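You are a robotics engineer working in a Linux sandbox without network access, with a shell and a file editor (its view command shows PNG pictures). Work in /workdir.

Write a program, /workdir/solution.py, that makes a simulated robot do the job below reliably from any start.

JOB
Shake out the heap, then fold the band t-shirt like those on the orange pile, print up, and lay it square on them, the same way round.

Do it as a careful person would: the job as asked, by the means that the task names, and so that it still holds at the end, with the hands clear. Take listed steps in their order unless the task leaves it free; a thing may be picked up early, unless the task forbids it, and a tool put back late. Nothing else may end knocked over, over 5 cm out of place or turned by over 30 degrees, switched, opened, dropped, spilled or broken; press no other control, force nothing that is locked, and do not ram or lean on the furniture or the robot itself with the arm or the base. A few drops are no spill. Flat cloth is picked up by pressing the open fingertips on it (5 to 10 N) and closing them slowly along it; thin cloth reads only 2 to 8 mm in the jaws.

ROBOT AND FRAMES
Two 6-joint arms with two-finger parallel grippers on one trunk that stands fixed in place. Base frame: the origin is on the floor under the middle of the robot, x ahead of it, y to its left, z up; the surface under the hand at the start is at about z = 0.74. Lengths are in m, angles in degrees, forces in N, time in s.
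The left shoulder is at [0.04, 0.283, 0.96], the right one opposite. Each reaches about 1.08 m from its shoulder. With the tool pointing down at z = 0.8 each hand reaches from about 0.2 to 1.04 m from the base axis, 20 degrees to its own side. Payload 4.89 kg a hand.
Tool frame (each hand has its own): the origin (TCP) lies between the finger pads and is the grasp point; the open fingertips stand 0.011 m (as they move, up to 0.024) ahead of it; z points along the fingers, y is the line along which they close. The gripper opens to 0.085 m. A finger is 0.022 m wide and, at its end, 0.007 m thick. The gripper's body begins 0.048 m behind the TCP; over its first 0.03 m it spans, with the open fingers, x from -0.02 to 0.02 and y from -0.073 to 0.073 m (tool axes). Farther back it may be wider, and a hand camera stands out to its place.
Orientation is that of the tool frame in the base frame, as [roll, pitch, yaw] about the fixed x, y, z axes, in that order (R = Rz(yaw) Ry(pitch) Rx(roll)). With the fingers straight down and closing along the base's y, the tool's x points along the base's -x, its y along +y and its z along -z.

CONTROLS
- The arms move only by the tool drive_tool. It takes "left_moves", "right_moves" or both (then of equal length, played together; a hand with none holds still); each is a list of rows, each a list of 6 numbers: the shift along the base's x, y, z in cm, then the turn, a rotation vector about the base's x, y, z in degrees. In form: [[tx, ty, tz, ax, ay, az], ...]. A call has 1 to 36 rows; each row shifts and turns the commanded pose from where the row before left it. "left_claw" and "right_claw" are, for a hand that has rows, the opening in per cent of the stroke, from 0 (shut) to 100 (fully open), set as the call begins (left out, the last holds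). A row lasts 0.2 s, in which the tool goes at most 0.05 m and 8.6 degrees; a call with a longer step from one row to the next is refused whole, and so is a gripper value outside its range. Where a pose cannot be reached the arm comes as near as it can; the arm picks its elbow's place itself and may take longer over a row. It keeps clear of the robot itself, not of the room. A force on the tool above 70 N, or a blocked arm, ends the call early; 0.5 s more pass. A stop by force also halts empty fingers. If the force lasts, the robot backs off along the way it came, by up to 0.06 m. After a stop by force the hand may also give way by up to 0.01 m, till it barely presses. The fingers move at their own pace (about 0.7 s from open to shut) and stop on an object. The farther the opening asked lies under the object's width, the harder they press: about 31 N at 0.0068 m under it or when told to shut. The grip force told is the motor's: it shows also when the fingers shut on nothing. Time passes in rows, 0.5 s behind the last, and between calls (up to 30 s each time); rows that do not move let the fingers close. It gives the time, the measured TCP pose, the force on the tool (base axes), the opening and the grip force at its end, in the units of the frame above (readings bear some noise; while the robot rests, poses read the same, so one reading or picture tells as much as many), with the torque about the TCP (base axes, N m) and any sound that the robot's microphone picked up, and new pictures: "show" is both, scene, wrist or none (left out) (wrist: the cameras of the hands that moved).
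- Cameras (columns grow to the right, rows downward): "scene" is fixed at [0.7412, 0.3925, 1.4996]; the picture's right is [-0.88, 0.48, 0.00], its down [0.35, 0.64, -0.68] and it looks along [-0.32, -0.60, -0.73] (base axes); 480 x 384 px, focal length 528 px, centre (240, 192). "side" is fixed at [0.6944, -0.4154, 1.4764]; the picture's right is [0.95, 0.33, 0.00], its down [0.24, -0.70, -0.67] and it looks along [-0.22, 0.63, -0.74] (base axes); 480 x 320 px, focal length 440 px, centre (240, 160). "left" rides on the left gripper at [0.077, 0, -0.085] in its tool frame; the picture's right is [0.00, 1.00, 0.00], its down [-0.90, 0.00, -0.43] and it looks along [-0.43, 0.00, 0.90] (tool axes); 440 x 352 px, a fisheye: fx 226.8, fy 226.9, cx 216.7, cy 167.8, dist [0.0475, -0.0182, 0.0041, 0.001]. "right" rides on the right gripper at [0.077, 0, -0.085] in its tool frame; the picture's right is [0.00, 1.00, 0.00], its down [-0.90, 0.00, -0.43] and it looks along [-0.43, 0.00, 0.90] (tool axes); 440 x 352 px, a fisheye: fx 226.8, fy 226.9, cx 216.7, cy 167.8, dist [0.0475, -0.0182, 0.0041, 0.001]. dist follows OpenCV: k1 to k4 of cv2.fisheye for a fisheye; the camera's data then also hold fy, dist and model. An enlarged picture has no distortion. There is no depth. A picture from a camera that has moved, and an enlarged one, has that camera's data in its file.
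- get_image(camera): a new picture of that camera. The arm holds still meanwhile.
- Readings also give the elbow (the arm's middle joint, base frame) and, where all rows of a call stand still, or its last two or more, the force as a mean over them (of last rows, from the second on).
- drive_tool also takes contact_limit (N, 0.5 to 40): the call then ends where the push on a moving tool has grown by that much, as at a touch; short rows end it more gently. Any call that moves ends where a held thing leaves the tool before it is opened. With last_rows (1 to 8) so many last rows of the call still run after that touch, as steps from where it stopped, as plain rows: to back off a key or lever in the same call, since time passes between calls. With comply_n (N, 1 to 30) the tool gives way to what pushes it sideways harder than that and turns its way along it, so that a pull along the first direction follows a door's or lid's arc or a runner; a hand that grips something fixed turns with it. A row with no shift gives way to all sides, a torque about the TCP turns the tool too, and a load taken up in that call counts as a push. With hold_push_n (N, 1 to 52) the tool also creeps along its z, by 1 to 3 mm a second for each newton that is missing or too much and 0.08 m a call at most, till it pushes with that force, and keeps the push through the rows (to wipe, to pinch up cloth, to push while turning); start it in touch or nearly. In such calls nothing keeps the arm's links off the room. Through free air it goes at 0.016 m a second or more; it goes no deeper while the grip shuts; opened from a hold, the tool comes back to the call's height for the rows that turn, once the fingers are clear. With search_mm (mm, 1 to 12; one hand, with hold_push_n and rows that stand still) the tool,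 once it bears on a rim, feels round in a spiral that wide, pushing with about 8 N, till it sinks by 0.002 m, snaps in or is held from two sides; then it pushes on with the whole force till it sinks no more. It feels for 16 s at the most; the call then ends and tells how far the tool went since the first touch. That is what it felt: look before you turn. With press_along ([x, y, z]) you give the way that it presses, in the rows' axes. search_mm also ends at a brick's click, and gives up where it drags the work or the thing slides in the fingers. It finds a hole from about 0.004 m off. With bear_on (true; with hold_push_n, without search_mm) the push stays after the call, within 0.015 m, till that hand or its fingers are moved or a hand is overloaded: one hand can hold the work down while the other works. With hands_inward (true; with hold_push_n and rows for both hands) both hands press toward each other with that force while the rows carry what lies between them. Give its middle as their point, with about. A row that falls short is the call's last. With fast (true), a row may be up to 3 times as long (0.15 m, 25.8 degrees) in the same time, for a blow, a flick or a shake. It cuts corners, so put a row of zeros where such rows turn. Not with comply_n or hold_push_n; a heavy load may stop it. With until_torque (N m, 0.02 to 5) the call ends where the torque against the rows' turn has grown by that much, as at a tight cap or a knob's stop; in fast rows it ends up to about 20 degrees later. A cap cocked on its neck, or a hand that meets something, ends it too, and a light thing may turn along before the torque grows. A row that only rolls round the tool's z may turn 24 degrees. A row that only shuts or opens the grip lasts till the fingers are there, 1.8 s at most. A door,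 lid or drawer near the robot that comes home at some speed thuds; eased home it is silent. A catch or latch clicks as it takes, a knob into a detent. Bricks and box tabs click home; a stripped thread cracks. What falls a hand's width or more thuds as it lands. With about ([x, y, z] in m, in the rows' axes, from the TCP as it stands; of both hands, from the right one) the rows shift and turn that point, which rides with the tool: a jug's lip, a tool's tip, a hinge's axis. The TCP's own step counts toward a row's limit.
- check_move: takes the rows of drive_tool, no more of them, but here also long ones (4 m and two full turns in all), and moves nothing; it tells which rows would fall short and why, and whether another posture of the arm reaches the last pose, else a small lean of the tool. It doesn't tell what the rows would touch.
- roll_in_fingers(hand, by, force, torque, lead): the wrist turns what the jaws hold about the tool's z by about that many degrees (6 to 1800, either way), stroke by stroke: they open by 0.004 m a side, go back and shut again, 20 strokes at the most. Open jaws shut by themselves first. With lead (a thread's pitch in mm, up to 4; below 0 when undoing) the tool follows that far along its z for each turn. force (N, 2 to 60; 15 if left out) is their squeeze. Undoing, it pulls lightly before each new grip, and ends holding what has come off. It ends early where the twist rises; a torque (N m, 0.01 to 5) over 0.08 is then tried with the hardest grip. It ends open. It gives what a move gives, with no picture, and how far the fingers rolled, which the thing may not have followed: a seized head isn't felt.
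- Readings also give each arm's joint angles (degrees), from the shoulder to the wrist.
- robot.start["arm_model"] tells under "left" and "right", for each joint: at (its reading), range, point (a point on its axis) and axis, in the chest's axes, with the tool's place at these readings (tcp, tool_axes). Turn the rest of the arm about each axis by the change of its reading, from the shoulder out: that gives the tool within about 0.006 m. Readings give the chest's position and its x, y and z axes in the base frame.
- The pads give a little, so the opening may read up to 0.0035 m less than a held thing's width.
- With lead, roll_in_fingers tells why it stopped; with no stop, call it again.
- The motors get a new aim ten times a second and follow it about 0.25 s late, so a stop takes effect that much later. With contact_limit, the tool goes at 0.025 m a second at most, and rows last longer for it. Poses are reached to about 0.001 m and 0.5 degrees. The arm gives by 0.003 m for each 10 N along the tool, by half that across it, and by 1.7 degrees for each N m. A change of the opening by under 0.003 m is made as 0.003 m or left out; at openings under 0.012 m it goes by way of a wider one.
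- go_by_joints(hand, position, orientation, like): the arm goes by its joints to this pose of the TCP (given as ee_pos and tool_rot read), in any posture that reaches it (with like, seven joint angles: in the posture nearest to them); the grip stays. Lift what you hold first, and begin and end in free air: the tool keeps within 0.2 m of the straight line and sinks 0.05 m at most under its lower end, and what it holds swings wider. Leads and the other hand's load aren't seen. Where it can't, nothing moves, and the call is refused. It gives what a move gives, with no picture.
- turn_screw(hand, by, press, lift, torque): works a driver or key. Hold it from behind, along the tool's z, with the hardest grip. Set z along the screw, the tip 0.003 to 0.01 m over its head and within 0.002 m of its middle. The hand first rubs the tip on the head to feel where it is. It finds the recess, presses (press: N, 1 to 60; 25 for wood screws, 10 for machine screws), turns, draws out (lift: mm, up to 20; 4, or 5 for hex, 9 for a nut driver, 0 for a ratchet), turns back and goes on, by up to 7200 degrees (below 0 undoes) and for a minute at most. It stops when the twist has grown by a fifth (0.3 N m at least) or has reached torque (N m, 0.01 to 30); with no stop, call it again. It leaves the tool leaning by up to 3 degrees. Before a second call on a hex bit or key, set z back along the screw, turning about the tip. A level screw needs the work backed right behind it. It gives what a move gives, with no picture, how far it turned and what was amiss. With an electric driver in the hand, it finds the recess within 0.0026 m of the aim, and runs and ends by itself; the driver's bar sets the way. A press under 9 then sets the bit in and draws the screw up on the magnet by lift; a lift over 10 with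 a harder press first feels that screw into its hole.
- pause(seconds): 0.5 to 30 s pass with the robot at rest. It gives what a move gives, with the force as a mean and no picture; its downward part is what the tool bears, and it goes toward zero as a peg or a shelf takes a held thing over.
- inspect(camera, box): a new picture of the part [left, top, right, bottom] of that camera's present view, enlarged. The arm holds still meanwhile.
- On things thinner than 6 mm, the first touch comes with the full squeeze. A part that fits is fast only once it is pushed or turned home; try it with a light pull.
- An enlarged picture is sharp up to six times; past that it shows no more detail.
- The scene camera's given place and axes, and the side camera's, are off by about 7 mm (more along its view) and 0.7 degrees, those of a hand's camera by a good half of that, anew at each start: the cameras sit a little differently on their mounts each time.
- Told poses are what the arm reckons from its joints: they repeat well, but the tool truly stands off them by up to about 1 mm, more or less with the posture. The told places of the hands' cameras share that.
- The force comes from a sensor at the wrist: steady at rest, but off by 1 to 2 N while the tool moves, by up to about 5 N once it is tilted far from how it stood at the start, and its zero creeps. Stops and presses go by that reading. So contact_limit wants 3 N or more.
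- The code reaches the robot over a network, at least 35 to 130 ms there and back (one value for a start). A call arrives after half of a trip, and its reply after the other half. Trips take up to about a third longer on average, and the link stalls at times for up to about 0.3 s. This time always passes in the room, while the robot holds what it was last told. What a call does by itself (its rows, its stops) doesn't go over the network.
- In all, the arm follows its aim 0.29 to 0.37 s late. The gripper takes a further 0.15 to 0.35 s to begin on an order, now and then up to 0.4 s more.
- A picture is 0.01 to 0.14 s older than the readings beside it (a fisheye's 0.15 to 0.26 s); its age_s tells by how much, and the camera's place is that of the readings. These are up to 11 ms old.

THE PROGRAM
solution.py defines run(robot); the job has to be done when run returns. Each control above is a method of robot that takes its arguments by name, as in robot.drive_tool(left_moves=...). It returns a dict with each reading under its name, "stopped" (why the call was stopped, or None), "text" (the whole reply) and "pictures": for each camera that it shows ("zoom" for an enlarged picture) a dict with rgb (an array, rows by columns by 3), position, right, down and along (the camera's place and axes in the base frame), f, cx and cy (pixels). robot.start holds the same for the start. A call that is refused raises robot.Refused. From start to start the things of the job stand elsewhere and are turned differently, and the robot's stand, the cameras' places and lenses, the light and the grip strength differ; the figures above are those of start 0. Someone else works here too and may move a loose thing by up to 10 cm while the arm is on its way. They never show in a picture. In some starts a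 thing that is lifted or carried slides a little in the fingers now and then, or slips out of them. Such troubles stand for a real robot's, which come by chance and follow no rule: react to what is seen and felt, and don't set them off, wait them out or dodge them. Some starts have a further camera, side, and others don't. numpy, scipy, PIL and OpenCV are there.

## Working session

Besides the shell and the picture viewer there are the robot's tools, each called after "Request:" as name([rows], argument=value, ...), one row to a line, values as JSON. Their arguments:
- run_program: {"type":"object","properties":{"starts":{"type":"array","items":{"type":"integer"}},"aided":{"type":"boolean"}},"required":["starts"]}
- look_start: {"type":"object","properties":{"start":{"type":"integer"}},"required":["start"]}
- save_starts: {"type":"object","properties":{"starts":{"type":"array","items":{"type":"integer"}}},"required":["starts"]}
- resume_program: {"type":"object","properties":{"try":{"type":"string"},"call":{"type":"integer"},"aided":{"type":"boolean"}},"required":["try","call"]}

Start 0 reads:
clock: 0.0
left_ee_pos: [0.5166, 0.2172, 1.068]
left_tool_rot: [-180.0, 0.0, -180.0]
left_ft_force: [0.0, 0.0, 0.0]
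left_moment: [0.0, 0.0, 0.0]
left_opening: 0.0853
left_finger_force: 0.0
left_joint angles: [8.4, -0.4, 0.0, 101.5, 101.0, 90.0, 8.4]
left_elbow: [0.0561, 0.4139, 1.385]
right_ee_pos: [0.5269, -0.1905, 1.0865]
right_tool_rot: [-180.0, 0.0, 180.0]
right_ft_force: [0.0, 0.0, 0.0]
right_moment: [0.0, 0.0, 0.0]
right_opening: 0.0853
right_finger_force: 0.2
right_joint angles: [11.2, 2.0, 0.0, 96.2, 98.2, 90.0, 11.2]
right_elbow: [0.0732, -0.4101, 1.3849]
chest position: [-0.0001, 0.0, 0.9599]
chest axes: [[1.0, 0.0, 0.0], [0.0, 1.0, 0.0], [0.0, 0.0, 1.0]]
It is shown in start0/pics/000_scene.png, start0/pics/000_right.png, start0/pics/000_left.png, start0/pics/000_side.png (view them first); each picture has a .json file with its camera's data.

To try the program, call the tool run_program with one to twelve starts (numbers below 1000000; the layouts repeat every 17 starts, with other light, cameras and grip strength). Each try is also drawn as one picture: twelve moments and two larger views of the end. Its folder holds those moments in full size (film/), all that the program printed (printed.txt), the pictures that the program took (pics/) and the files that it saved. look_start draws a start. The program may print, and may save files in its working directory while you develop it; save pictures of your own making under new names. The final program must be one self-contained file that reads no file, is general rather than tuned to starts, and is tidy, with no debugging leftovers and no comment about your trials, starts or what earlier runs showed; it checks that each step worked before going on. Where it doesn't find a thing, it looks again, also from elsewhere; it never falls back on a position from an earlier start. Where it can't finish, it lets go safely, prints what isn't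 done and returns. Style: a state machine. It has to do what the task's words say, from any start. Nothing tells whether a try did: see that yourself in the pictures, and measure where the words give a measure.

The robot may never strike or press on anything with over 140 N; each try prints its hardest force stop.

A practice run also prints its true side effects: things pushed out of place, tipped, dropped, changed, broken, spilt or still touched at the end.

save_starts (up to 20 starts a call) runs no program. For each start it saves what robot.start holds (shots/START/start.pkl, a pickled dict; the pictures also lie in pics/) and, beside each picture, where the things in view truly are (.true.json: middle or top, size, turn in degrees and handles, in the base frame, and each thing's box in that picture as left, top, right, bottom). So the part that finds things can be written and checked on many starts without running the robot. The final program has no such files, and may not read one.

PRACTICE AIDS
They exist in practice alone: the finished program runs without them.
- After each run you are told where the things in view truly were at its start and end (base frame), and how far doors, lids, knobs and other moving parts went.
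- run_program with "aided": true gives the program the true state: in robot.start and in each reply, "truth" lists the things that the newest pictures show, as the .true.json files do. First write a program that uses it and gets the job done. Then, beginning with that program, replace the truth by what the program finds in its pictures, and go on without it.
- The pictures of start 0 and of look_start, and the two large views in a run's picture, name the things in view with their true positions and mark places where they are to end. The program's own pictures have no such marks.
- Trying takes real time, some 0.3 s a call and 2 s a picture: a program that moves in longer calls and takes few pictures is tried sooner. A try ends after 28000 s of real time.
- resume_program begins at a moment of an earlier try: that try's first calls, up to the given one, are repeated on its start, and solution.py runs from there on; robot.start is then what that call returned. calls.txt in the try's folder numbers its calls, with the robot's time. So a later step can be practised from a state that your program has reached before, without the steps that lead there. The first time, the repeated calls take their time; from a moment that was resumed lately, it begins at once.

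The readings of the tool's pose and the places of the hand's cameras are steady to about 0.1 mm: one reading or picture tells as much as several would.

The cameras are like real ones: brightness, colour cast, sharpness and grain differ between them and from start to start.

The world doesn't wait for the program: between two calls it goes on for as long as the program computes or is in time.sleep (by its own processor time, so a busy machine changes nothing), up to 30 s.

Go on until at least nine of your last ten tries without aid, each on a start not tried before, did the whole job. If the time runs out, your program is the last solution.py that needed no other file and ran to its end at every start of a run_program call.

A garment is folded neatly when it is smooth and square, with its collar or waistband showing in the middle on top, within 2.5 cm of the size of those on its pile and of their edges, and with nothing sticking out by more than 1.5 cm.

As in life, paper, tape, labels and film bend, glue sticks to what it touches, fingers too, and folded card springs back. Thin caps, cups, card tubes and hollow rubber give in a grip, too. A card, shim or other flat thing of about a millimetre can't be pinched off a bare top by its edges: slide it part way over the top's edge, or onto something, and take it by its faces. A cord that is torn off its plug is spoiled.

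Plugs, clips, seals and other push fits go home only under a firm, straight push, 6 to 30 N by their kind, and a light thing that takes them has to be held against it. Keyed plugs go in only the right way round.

```bash
cd /workdir; ls -laR . | head -60; nproc; free -g; python3 -c "import cv2, numpy, scipy; print(cv2.__version__, numpy.__version__, scipy.__version__)"; pip list 2>/dev/null
```

```text
.:
total 16
drwxr-xr-x  4 agent agent 4096 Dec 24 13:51 .
drwxr-xr-x 22 root  root  4096 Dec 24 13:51 ..
drwxr-xr-x  2 agent agent 4096 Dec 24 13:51 pics
drwxr-xr-x  3 agent agent 4096 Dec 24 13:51 start0

./pics:
total 8
drwxr-xr-x 2 agent agent 4096 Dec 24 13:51 .
drwxr-xr-x 4 agent agent 4096 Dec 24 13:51 ..

./start0:
total 12
drwxr-xr-x 3 agent agent 4096 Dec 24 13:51 .
drwxr-xr-x 4 agent agent 4096 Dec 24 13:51 ..
drwxr-xr-x 2 agent agent 4096 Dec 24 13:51 pics

./start0/pics:
total 872
drwxr-xr-x 2 agent agent   4096 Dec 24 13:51 .
drwxr-xr-x 3 agent agent   4096 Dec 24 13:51 ..
-rw-r--r-- 1 agent agent    267 Jan  1  1970 000_left.json
-rw-r--r-- 1 agent agent 178416 Jan  1  1970 000_left.png
-rw-r--r-- 1 agent agent    270 Jan  1  1970 000_right.json
-rw-r--r-- 1 agent agent 161143 Jan  1  1970 000_right.png
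-rw-r--r-- 1 agent agent    198 Jan  1  1970 000_scene.json
-rw-r--r-- 1 agent agent 304407 Jan  1  1970 000_scene.png
-rw-r--r-- 1 agent agent    197 Jan  1  1970 000_side.json
-rw-r--r-- 1 agent agent 216695 Jan  1  1970 000_side.png
2
               total        used        free      shared  buff/cache   available
Mem:               3           0           3           0           0           3
Swap:              0           0           0
4.12.0 2.3.5 1.16.1
```

View /workdir/start0/pics/000_scene.png

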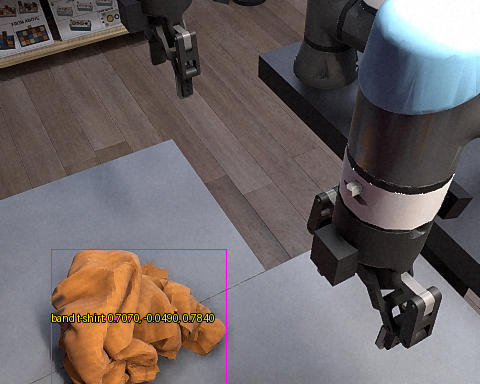

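View /workdir/start0/pics/000_side.png

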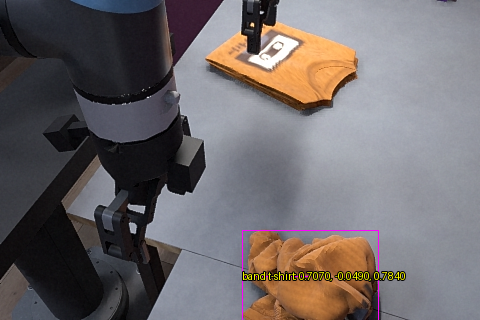

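View /workdir/start0/pics/000_left.png

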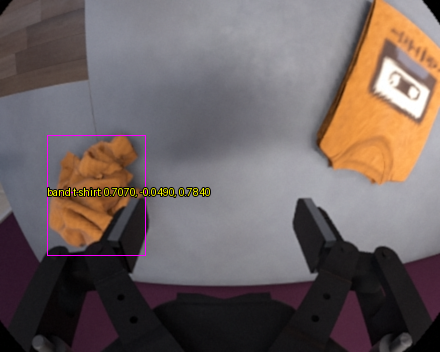

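View /workdir/start0/pics/000_right.png

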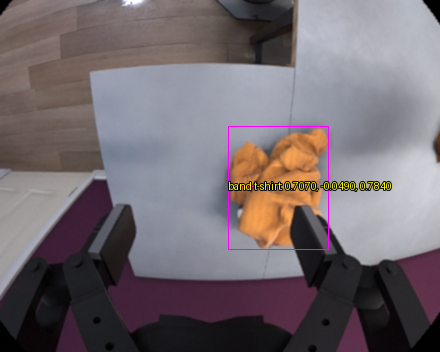

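Request:
save_starts(starts=[0,1,2,3,4,5,6,7,8,9,10,11,12,13,14,15,16])

```text
shots/0: start.pkl, pics/000_scene.true.json, pics/000_right.true.json, pics/000_left.true.json, pics/000_side.true.json
shots/1: start.pkl, pics/000_scene.true.json, pics/000_right.true.json, pics/000_left.true.json, pics/000_side.true.json
shots/2: start.pkl, pics/000_scene.true.json, pics/000_right.true.json, pics/000_left.true.json, pics/000_side.true.json
shots/3: start.pkl, pics/000_scene.true.json, pics/000_right.true.json, pics/000_left.true.json, pics/000_side.true.json
shots/4: start.pkl, pics/000_scene.true.json, pics/000_right.true.json, pics/000_left.true.json, pics/000_side.true.json
shots/5: start.pkl, pics/000_scene.true.json, pics/000_right.true.json, pics/000_left.true.json, pics/000_side.true.json
shots/6: start.pkl, pics/000_scene.true.json, pics/000_right.true.json, pics/000_left.true.json, pics/000_side.true.json
shots/7: start.pkl, pics/000_scene.true.json, pics/000_right.true.json, pics/000_left.true.json, pics/000_side.true.json
shots/8: start.pkl, pics/000_scene.true.json, pics/000_right.true.json, pics/000_left.true.json, pics/000_side.true.json
shots/9: start.pkl, pics/000_scene.true.json, pics/000_right.true.json, pics/000_left.true.json, pics/000_side.true.json
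shots/10: start.pkl, pics/000_scene.true.json, pics/000_right.true.json, pics/000_left.true.json, pics/000_side.true.json
shots/11: start.pkl, pics/000_scene.true.json, pics/000_right.true.json, pics/000_left.true.json, pics/000_side.true.json
shots/12: start.pkl, pics/000_scene.true.json, pics/000_right.true.json, pics/000_left.true.json, pics/000_side.true.json
shots/13: start.pkl, pics/000_scene.true.json, pics/000_right.true.json, pics/000_left.true.json, pics/000_side.true.json
shots/14: start.pkl, pics/000_scene.true.json, pics/000_right.true.json, pics/000_left.true.json, pics/000_side.true.json
shots/15: start.pkl, pics/000_scene.true.json, pics/000_right.true.json, pics/000_left.true.json, pics/000_side.true.json
shots/16: start.pkl, pics/000_scene.true.json, pics/000_right.true.json, pics/000_left.true.json, pics/000_side.true.json
```

```bash
cd /workdir; cat start0/pics/*.json; python3 --version; python3 -c "
import pkgutil
print([m.name for m in pkgutil.iter_modules()])"; which gcc g++ cc clang
```

```text
{"position": [0.4396, 0.2175, 1.1531], "right": [0.001, 1.0, 0.0008], "down": [0.903, -0.0012, 0.4297], "along": [0.4297, 0.0003, -0.903], "f": 226.8, "cx": 216.7, "cy": 167.8, "fy": 226.9, "dist": [0.0475, -0.0182, 0.0041, 0.001], "model": "fisheye", "age_s": 0.208}{"position": [0.4504, -0.1907, 1.1706], "right": [0.0007, 1.0, 0.0015], "down": [0.9032, -0.0013, 0.4293], "along": [0.4293, 0.001, -0.9032], "f": 226.8, "cx": 216.7, "cy": 167.8, "fy": 226.9, "dist": [0.0475, -0.0182, 0.0041, 0.001], "model": "fisheye", "age_s": 0.178}{"position": [0.7412, 0.3925, 1.4996], "right": [-0.8797, 0.4755, 0.0], "down": [0.3485, 0.6448, -0.6803], "along": [-0.3235, -0.5985, -0.7329], "f": 527.5, "cx": 240.0, "cy": 192.0, "age_s": 0.114}{"position": [0.6944, -0.4154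, 1.4764], "right": [0.9452, 0.3265, 0.0], "down": [0.2422, -0.7011, -0.6707], "along": [-0.219, 0.6339, -0.7418], "f": 439.6, "cx": 240.0, "cy": 160.0, "age_s": 0.103}Python 3.13.15
['cv2', 'robot_link', '__future__', '__hello__', '__phello__', '_aix_support', '_android_support', '_apple_support', '_collections_abc', '_colorize', '_compat_pickle', '_compression', '_ios_support', '_markupbase', '_opcode_metadata', '_osx_support', '_py_abc', '_pydatetime', '_pydecimal', '_pyio', '_pylong', '_pyrepl', '_sitebuiltins', '_strptime', '_sysconfigdata__linux_x86_64-linux-gnu', '_threading_local', '_weakrefset', 'abc', 'antigravity', 'argparse', 'ast', 'asyncio', 'base64', 'bdb', 'bisect', 'bz2', 'cProfile', 'calendar', 'cmd', 'code', 'codecs', 'codeop', 'collections', 'colorsys', 'compileall', 'concurrent', 'configparser', 'contextlib', 'contextvars', 'copy', 'copyreg', 'csv', 'ctypes', 'curses', 'dataclasses', 'datetime', 'dbm', 'decimal', 'difflib', 'dis', 'doctest', 'email', 'encodings', 'ensurepip', 'enum', 'filecmp', 'fileinput', 'fnmatch', 'fractions', 'ftplib', 'functools', 'genericpath', 'getopt', 'getpass', 'gettext', 'glob', 'graphlib', 'gzip', 'hashlib', 'heapq', 'hmac', 'html', 'http', 'idlelib', 'imaplib', 'importlib', 'inspect', 'io', 'ipaddress', 'json', 'keyword', 'linecache', 'locale', 'logging', 'lzma', 'mailbox', 'mimetypes', 'modulefinder', 'multiprocessing', 'netrc', 'ntpath', 'nturl2path', 'numbers', 'opcode', 'operator', 'optparse', 'os', 'pathlib', 'pdb', 'pickle', 'pickletools', 'pkgutil', 'platform', 'plistlib', 'poplib', 'posixpath', 'pprint', 'profile', 'pstats', 'pty', 'py_compile', 'pyclbr', 'pydoc', 'pydoc_data', 'queue', 'quopri', 'random', 're', 'reprlib', 'rlcompleter', 'runpy', 'sched', 'secrets', 'selectors', 'shelve', 'shlex', 'shutil', 'signal',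 'site', 'smtplib', 'socket', 'socketserver', 'sqlite3', 'sre_compile', 'sre_constants', 'sre_parse', 'ssl', 'stat', 'statistics', 'string', 'stringprep', 'struct', 'subprocess', 'symtable', 'sysconfig', 'tabnanny', 'tarfile', 'tempfile', 'test', 'textwrap', 'this', 'threading', 'timeit', 'tkinter', 'token', 'tokenize', 'tomllib', 'trace', 'traceback', 'tracemalloc', 'tty', 'turtle', 'turtledemo', 'types', 'typing', 'unittest', 'urllib', 'uuid', 'venv', 'warnings', 'wave', 'weakref', 'webbrowser', 'wsgiref', 'xml', 'xmlrpc', 'zipapp', 'zipfile', 'zipimport', 'zoneinfo', '_asyncio', '_bisect', '_blake2', '_bz2', '_codecs_cn', '_codecs_hk', '_codecs_iso2022', '_codecs_jp', '_codecs_kr', '_codecs_tw', '_contextvars', '_csv', '_ctypes', '_ctypes_test', '_curses', '_curses_panel', '_datetime', '_dbm', '_decimal', '_elementtree', '_gdbm', '_hashlib', '_heapq', '_interpchannels', '_interpqueues', '_interpreters', '_json', '_lsprof', '_lzma', '_md5', '_multibytecodec', '_multiprocessing', '_opcode', '_pickle', '_posixshmem', '_posixsubprocess', '_queue', '_random', '_sha1', '_sha2', '_sha3', '_socket', '_sqlite3', '_ssl', '_statistics', '_struct', '_testbuffer', '_testcapi', '_testclinic', '_testclinic_limited', '_testexternalinspection', '_testimportmultiple', '_testinternalcapi', '_testlimitedcapi', '_testmultiphase', '_testsinglephase', '_uuid', '_xxtestfuzz', '_zoneinfo', 'array', 'binascii', 'cmath', 'fcntl', 'grp', 'math', 'mmap', 'pyexpat', 'readline', 'resource', 'select', 'syslog', 'termios', 'unicodedata', 'xxlimited', 'xxlimited_35', 'xxsubtype', 'zlib', 'OpenGL', 'PIL', 'absl', 'etils', 'fsspec', 'glfw', 'importlib_resources', 'mujoco', 'numpy', 'scipy', 'typing_extensions', 'zipp']which: no gcc in (/usr/local/sbin:/usr/local/bin:/usr/sbin:/usr/bin:/sbin:/bin)
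which: no g++ in (/usr/local/sbin:/usr/local/bin:/usr/sbin:/usr/bin:/sbin:/bin)
which: no cc in (/usr/local/sbin:/usr/local/bin:/usr/sbin:/usr/bin:/sbin:/bin)
which: no clang in (/usr/local/sbin:/usr/local/bin:/usr/sbin:/usr/bin:/sbin:/bin)
```

```bash
cd /workdir; ls shots/0 shots/0/pics; for i in 0 1 2; do cat shots/$i/pics/*.true.json; echo; done; python3 -c "
import pickle
s=pickle.load(open('shots/0/start.pkl','rb'))
for k,v in s.items():
    if k=='pictures':
        for c,p in v.items(): print(c,{a:(b if a!='rgb' else b.shape) for a,b in p.items()})
    else: print(k,repr(v))
"
```

```text
shots/0:
pics
start.pkl

shots/0/pics:
000_left.json
000_left.png
000_left.true.json
000_right.json
000_right.png
000_right.true.json
000_scene.json
000_scene.png
000_scene.true.json
000_side.json
000_side.png
000_side.true.json
{"time_s": 0.0, "things": [{"name": "band t-shirt", "centre": [0.707, -0.049, 0.784], "corners": [[0.599, -0.124, 0.742], [0.776, -0.119, 0.802], [0.787, 0.034, 0.743], [0.567, 0.029, 0.747]], "top_z": 0.884, "own_corners": [[0.708, 0.045, 0.744], [0.725, -0.061, 0.742], [0.587, 0.043, 0.752], [0.773, 0.013, 0.741]], "lies_open": 0.12, "neck": [0.665, -0.156, 0.744], "box": [47, 135, 145, 255]}]}{"time_s": 0.0, "things": [{"name": "band t-shirt", "centre": [0.707, -0.049, 0.784], "corners": [[0.599, -0.124, 0.742], [0.776, -0.119, 0.802], [0.787, 0.034, 0.743], [0.567, 0.029, 0.747]], "top_z": 0.884, "own_corners": [[0.708, 0.045, 0.744], [0.725, -0.061, 0.742], [0.587, 0.043, 0.752], [0.773, 0.013, 0.741]], "lies_open": 0.12, "neck": [0.665, -0.156, 0.744], "box": [228, 126, 328, 249]}]}{"time_s": 0.0, "things": [{"name": "band t-shirt", "centre": [0.707, -0.049, 0.784], "corners": [[0.599, -0.124, 0.742], [0.776, -0.119, 0.802], [0.787, 0.034, 0.743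], [0.567, 0.029, 0.747]], "top_z": 0.884, "own_corners": [[0.708, 0.045, 0.744], [0.725, -0.061, 0.742], [0.587, 0.043, 0.752], [0.773, 0.013, 0.741]], "lies_open": 0.12, "neck": [0.665, -0.156, 0.744], "box": [51, 249, 226, 384]}]}{"time_s": 0.0, "things": [{"name": "band t-shirt", "centre": [0.707, -0.049, 0.784], "corners": [[0.599, -0.124, 0.742], [0.776, -0.119, 0.802], [0.787, 0.034, 0.743], [0.567, 0.029, 0.747]], "top_z": 0.884, "own_corners": [[0.708, 0.045, 0.744], [0.725, -0.061, 0.742], [0.587, 0.043, 0.752], [0.773, 0.013, 0.741]], "lies_open": 0.12, "neck": [0.665, -0.156, 0.744], "box": [242, 230, 378, 320]}]}
{"time_s": 0.0, "things": [{"name": "band t-shirt", "centre": [0.528, -0.536, 0.784], "corners": [[0.412, -0.473, 0.742], [0.497, -0.629, 0.801], [0.638, -0.569, 0.743], [0.534, -0.375, 0.747]], "top_z": 0.884, "own_corners": [[0.612, -0.494, 0.744], [0.525, -0.557, 0.742], [0.555, -0.387, 0.752], [0.614, -0.566, 0.741]], "lies_open": 0.12, "neck": [0.413, -0.547, 0.744], "box": [-52, 38, 69, 166]}]}{"time_s": 0.0, "things": [{"name": "band t-shirt", "centre": [0.528, -0.536, 0.784], "corners": [[0.412, -0.473, 0.742], [0.497, -0.629, 0.801], [0.638, -0.569, 0.743], [0.534, -0.375, 0.747]], "top_z": 0.884, "own_corners": [[0.612, -0.494, 0.744], [0.525, -0.557, 0.742], [0.555, -0.387, 0.752], [0.614, -0.566, 0.741]], "lies_open": 0.12, "neck": [0.413, -0.547, 0.744], "box": [204, 76, 328, 212]}]}{"time_s": 0.0, "things": [{"name": "band t-shirt", "centre": [0.528, -0.536, 0.784], "corners": [[0.412, -0.473, 0.742], [0.497, -0.629, 0.801], [0.638, -0.569, 0.743], [0.534, -0.375, 0.747]], "top_z": 0.884, "own_corners": [[0.612, -0.494, 0.744], [0.525, -0.557, 0.742], [0.555, -0.387, 0.752], [0.614, -0.566, 0.741]], "lies_open": 0.12, "neck": [0.413, -0.547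, 0.744], "box": [87, 169, 219, 302]}]}{"time_s": 0.0, "things": [{"name": "band t-shirt", "centre": [0.528, -0.536, 0.784], "corners": [[0.412, -0.473, 0.742], [0.497, -0.629, 0.801], [0.638, -0.569, 0.743], [0.534, -0.375, 0.747]], "top_z": 0.884, "own_corners": [[0.612, -0.494, 0.744], [0.525, -0.557, 0.742], [0.555, -0.387, 0.752], [0.614, -0.566, 0.741]], "lies_open": 0.12, "neck": [0.413, -0.547, 0.744], "box": [246, 204, 385, 320]}]}
{"time_s": 0.0, "things": [{"name": "band t-shirt", "centre": [0.713, -0.058, 0.784], "corners": [[0.552, -0.059, 0.747], [0.656, -0.177, 0.742], [0.808, -0.085, 0.802], [0.742, 0.053, 0.743]], "top_z": 0.885, "own_corners": [[0.668, 0.024, 0.744], [0.735, -0.06, 0.742], [0.563, -0.037, 0.752], [0.74, 0.029, 0.741]], "lies_open": 0.12, "neck": [0.729, -0.172, 0.744], "box": [90, 107, 194, 245]}]}{"time_s": 0.0, "things": [{"name": "band t-shirt", "centre": [0.713, -0.058, 0.784], "corners": [[0.552, -0.059, 0.747], [0.656, -0.177, 0.742], [0.808, -0.085, 0.802], [0.742, 0.053, 0.743]], "top_z": 0.885, "own_corners": [[0.668, 0.024, 0.744], [0.735, -0.06, 0.742], [0.563, -0.037, 0.752], [0.74, 0.029, 0.741]], "lies_open": 0.12, "neck": [0.729, -0.172, 0.744], "box": [279, 86, 382, 223]}]}{"time_s": 0.0, "things": [{"name": "band t-shirt", "centre": [0.713, -0.058, 0.784], "corners": [[0.552, -0.059, 0.747], [0.656, -0.177, 0.742], [0.808, -0.085, 0.802], [0.742, 0.053, 0.743]], "top_z": 0.885, "own_corners": [[0.668, 0.024, 0.744], [0.735, -0.06, 0.742], [0.563, -0.037, 0.752], [0.74, 0.029, 0.741]], "lies_open": 0.12, "neck": [0.729, -0.172, 0.744], "box": [262, 263, 426, 384]}]}{"time_s": 0.0, "things": [{"name": "band t-shirt", "centre": [0.713, -0.058, 0.784], "corners": [[0.552, -0.059, 0.747], [0.656, -0.177, 0.742], [0.808, -0.085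, 0.802], [0.742, 0.053, 0.743]], "top_z": 0.885, "own_corners": [[0.668, 0.024, 0.744], [0.735, -0.06, 0.742], [0.563, -0.037, 0.752], [0.74, 0.029, 0.741]], "lies_open": 0.12, "neck": [0.729, -0.172, 0.744], "box": [122, 234, 260, 320]}]}
stopped None
text 'clock: 0.0\nleft_ee_pos: [0.5166, 0.2172, 1.068]\nleft_tool_rot: [-180.0, 0.0, -180.0]\nleft_ft_force: [0.0, 0.0, 0.0]\nleft_moment: [0.0, 0.0, 0.0]\nleft_opening: 0.0853\nleft_finger_force: 0.0\nleft_joint angles: [8.4, -0.4, 0.0, 101.5, 101.0, 90.0, 8.4]\nleft_elbow: [0.0561, 0.4139, 1.385]\nright_ee_pos: [0.5269, -0.1905, 1.0865]\nright_tool_rot: [-180.0, 0.0, 180.0]\nright_ft_force: [0.0, 0.0, 0.0]\nright_moment: [0.0, 0.0, 0.0]\nright_opening: 0.0853\nright_finger_force: 0.2\nright_joint angles: [11.2, 2.0, 0.0, 96.2, 98.2, 90.0, 11.2]\nright_elbow: [0.0732, -0.4101, 1.3849]\nchest position: [-0.0001, 0.0, 0.9599]\nchest axes: [[1.0, 0.0, 0.0], [0.0, 1.0, 0.0], [0.0, 0.0, 1.0]]'
clock 0.0
left_ee_pos [0.5166, 0.2172, 1.068]
left_tool_rot [-180.0, 0.0, -180.0]
left_ft_force [0.0, 0.0, 0.0]
left_moment [0.0, 0.0, 0.0]
left_opening 0.0853
left_finger_force 0.0
left_joint angles [8.4, -0.4, 0.0, 101.5, 101.0, 90.0, 8.4]
left_elbow [0.0561, 0.4139, 1.385]
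right_ee_pos [0.5269, -0.1905, 1.0865]
right_tool_rot [-180.0, 0.0, 180.0]
right_ft_force [0.0, 0.0, 0.0]
right_moment [0.0, 0.0, 0.0]
right_opening 0.0853
right_finger_force 0.2
right_joint angles [11.2, 2.0, 0.0, 96.2, 98.2, 90.0, 11.2]
right_elbow [0.0732, -0.4101, 1.3849]
chest position [-0.0001, 0.0, 0.9599]
chest axes [[1.0, 0.0, 0.0], [0.0, 1.0, 0.0], [0.0, 0.0, 1.0]]
scene {'position': array([0.7412, 0.3925, 1.4996]), 'right': array([-0.8797,  0.4755,  0.    ]), 'down': array([ 0.3485,  0.6448, -0.6803]), 'along': array([-0.3235, -0.5985, -0.7329]), 'f': 527.5, 'cx': 240.0, 'cy': 192.0, 'age_s': 0.114, 'rgb': (384, 480, 3)}
right {'position': array([ 0.4504, -0.1907,  1.1706]), 'right': array([7.0e-04, 1.0e+00, 1.5e-03]), 'down': array([ 0.9032, -0.0013,  0.4293]), 'along': array([ 0.4293,  0.001 , -0.9032]), 'f': 226.8, 'cx': 216.7, 'cy': 167.8, 'fy': 226.9, 'dist': array([ 0.0475, -0.0182,  0.0041,  0.001 ]), 'model': 'fisheye', 'age_s': 0.178, 'rgb': (352, 440, 3)}
left {'position': array([0.4396, 0.2175, 1.1531]), 'right': array([1.e-03, 1.e+00, 8.e-04]), 'down': array([ 0.903 , -0.0012,  0.4297]), 'along': array([ 4.297e-01,  3.000e-04, -9.030e-01]), 'f': 226.8, 'cx': 216.7, 'cy': 167.8, 'fy': 226.9, 'dist': array([ 0.0475, -0.0182,  0.0041,  0.001 ]), 'model': 'fisheye', 'age_s': 0.208, 'rgb': (352, 440, 3)}
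side {'position': array([ 0.6944, -0.4154,  1.4764]), 'right': array([0.9452, 0.3265, 0.    ]), 'down': array([ 0.2422, -0.7011, -0.6707]), 'along': array([-0.219 ,  0.6339, -0.7418]), 'f': 439.6, 'cx': 240.0, 'cy': 160.0, 'age_s': 0.103, 'rgb': (320, 480, 3)}
arm_model {'left': {'at': [8.4, -0.44, 0.0, 101.46, 101.02, 89.99, 8.39], 'range': [[-170.0, 170.0], [-95.0, 112.0], [0.0, 0.0], [2.0, 164.0], [-66.0, 273.0], [-170.0, 170.0], [-175.0, 175.0]], 'point': [[0.06, 0.42, 0.0], [0.0398, 0.2835, 0.0], [0.0398, 0.2835, 0.0], [0.0557, 0.4136, 0.425], [0.4364, 0.3573, 0.3501], [0.4178, 0.2317, 0.3501], [0.5167, 0.2171, 0.2501]], 'axis': [[0.0, 0.0, -1.0], [0.1461, 0.9893, 0.0], [0.0, 0.0, 0.0], [0.1461, 0.9893, 0.0], [-0.1461, -0.9893, 0.0], [0.9893, -0.1461, 0.0], [0.0, 0.0001, 1.0]], 'slides': [False, False, False, False, False, False, False], 'tcp': [0.5167, 0.217, 0.108], 'tool_axes': [[-1.0, 0.0002, 0.0], [0.0002, 1.0, -0.0001], [0.0, -0.0001, -1.0]]}, 'right': {'at': [11.22, 2.0, 0.0, 96.24, 98.22, 89.97, 11.22], 'range': [[-170.0, 170.0], [-95.0, 112.0], [0.0, 0.0], [2.0, 164.0], [-66.0, 273.0], [-170.0, 170.0], [-175.0, 175.0]], 'point': [[0.06, -0.42, 0.0], [0.0331, -0.2846, 0.0], [0.0331, -0.2846, 0.0], [0.0732, -0.4103, 0.4247], [0.4537, -0.3348, 0.3686], [0.429, -0.2102, 0.3686], [0.527, -0.1907, 0.2685]], 'axis': [[0.0, 0.0, 1.0], [-0.1946, 0.9809, 0.0], [0.0, 0.0, 0.0], [-0.1946, 0.9809, 0.0], [0.1946, -0.9809, 0.0], [-0.9809, -0.1946, 0.0003], [-0.0004, 0.0005, -1.0]], 'slides': [False, False, False, False, False, False, False], 'tcp': [0.527, -0.1906, 0.1265], 'tool_axes': [[-1.0, -0.0001, 0.0004], [-0.0001, 1.0, 0.0005], [-0.0004, 0.0005, -1.0]]}}
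```

```bash
cd /workdir; mkdir -p dev; cat > dev/mont.py <<'E'
import pickle, numpy as np, cv2, sys
def tile(ims, n, w, h):
    rows=[]
    for i in range(0,len(ims),n):
        r=[cv2.resize(x,(w,h),interpolation=cv2.INTER_AREA) for x in ims[i:i+n]]
        while len(r)<n: r.append(np.zeros((h,w,3),np.uint8))
        rows.append(np.hstack(r))
    return np.vstack(rows)
if __name__=='__main__':
    for a,rng in enumerate([range(0,6),range(6,12),range(12,17)]):
        ims=[]
        for i in rng:
            s=pickle.load(open(f'shots/{i}/start.pkl','rb'))
            for c in ['scene','side','right','left']:
                im=s['pictures'][c]['rgb'][:,:,::-1].copy() if c in s['pictures'] else np.zeros((10,10,3),np.uint8)
                cv2.putText(im,f'{i} {c}',(5,20),0,0.7,(0,255,0),2)
                ims.append(im)
        cv2.imwrite(f'dev/m{a}.png',tile(ims,4,400,320))
E
python3 dev/mont.py
```

```text
(no output)
```

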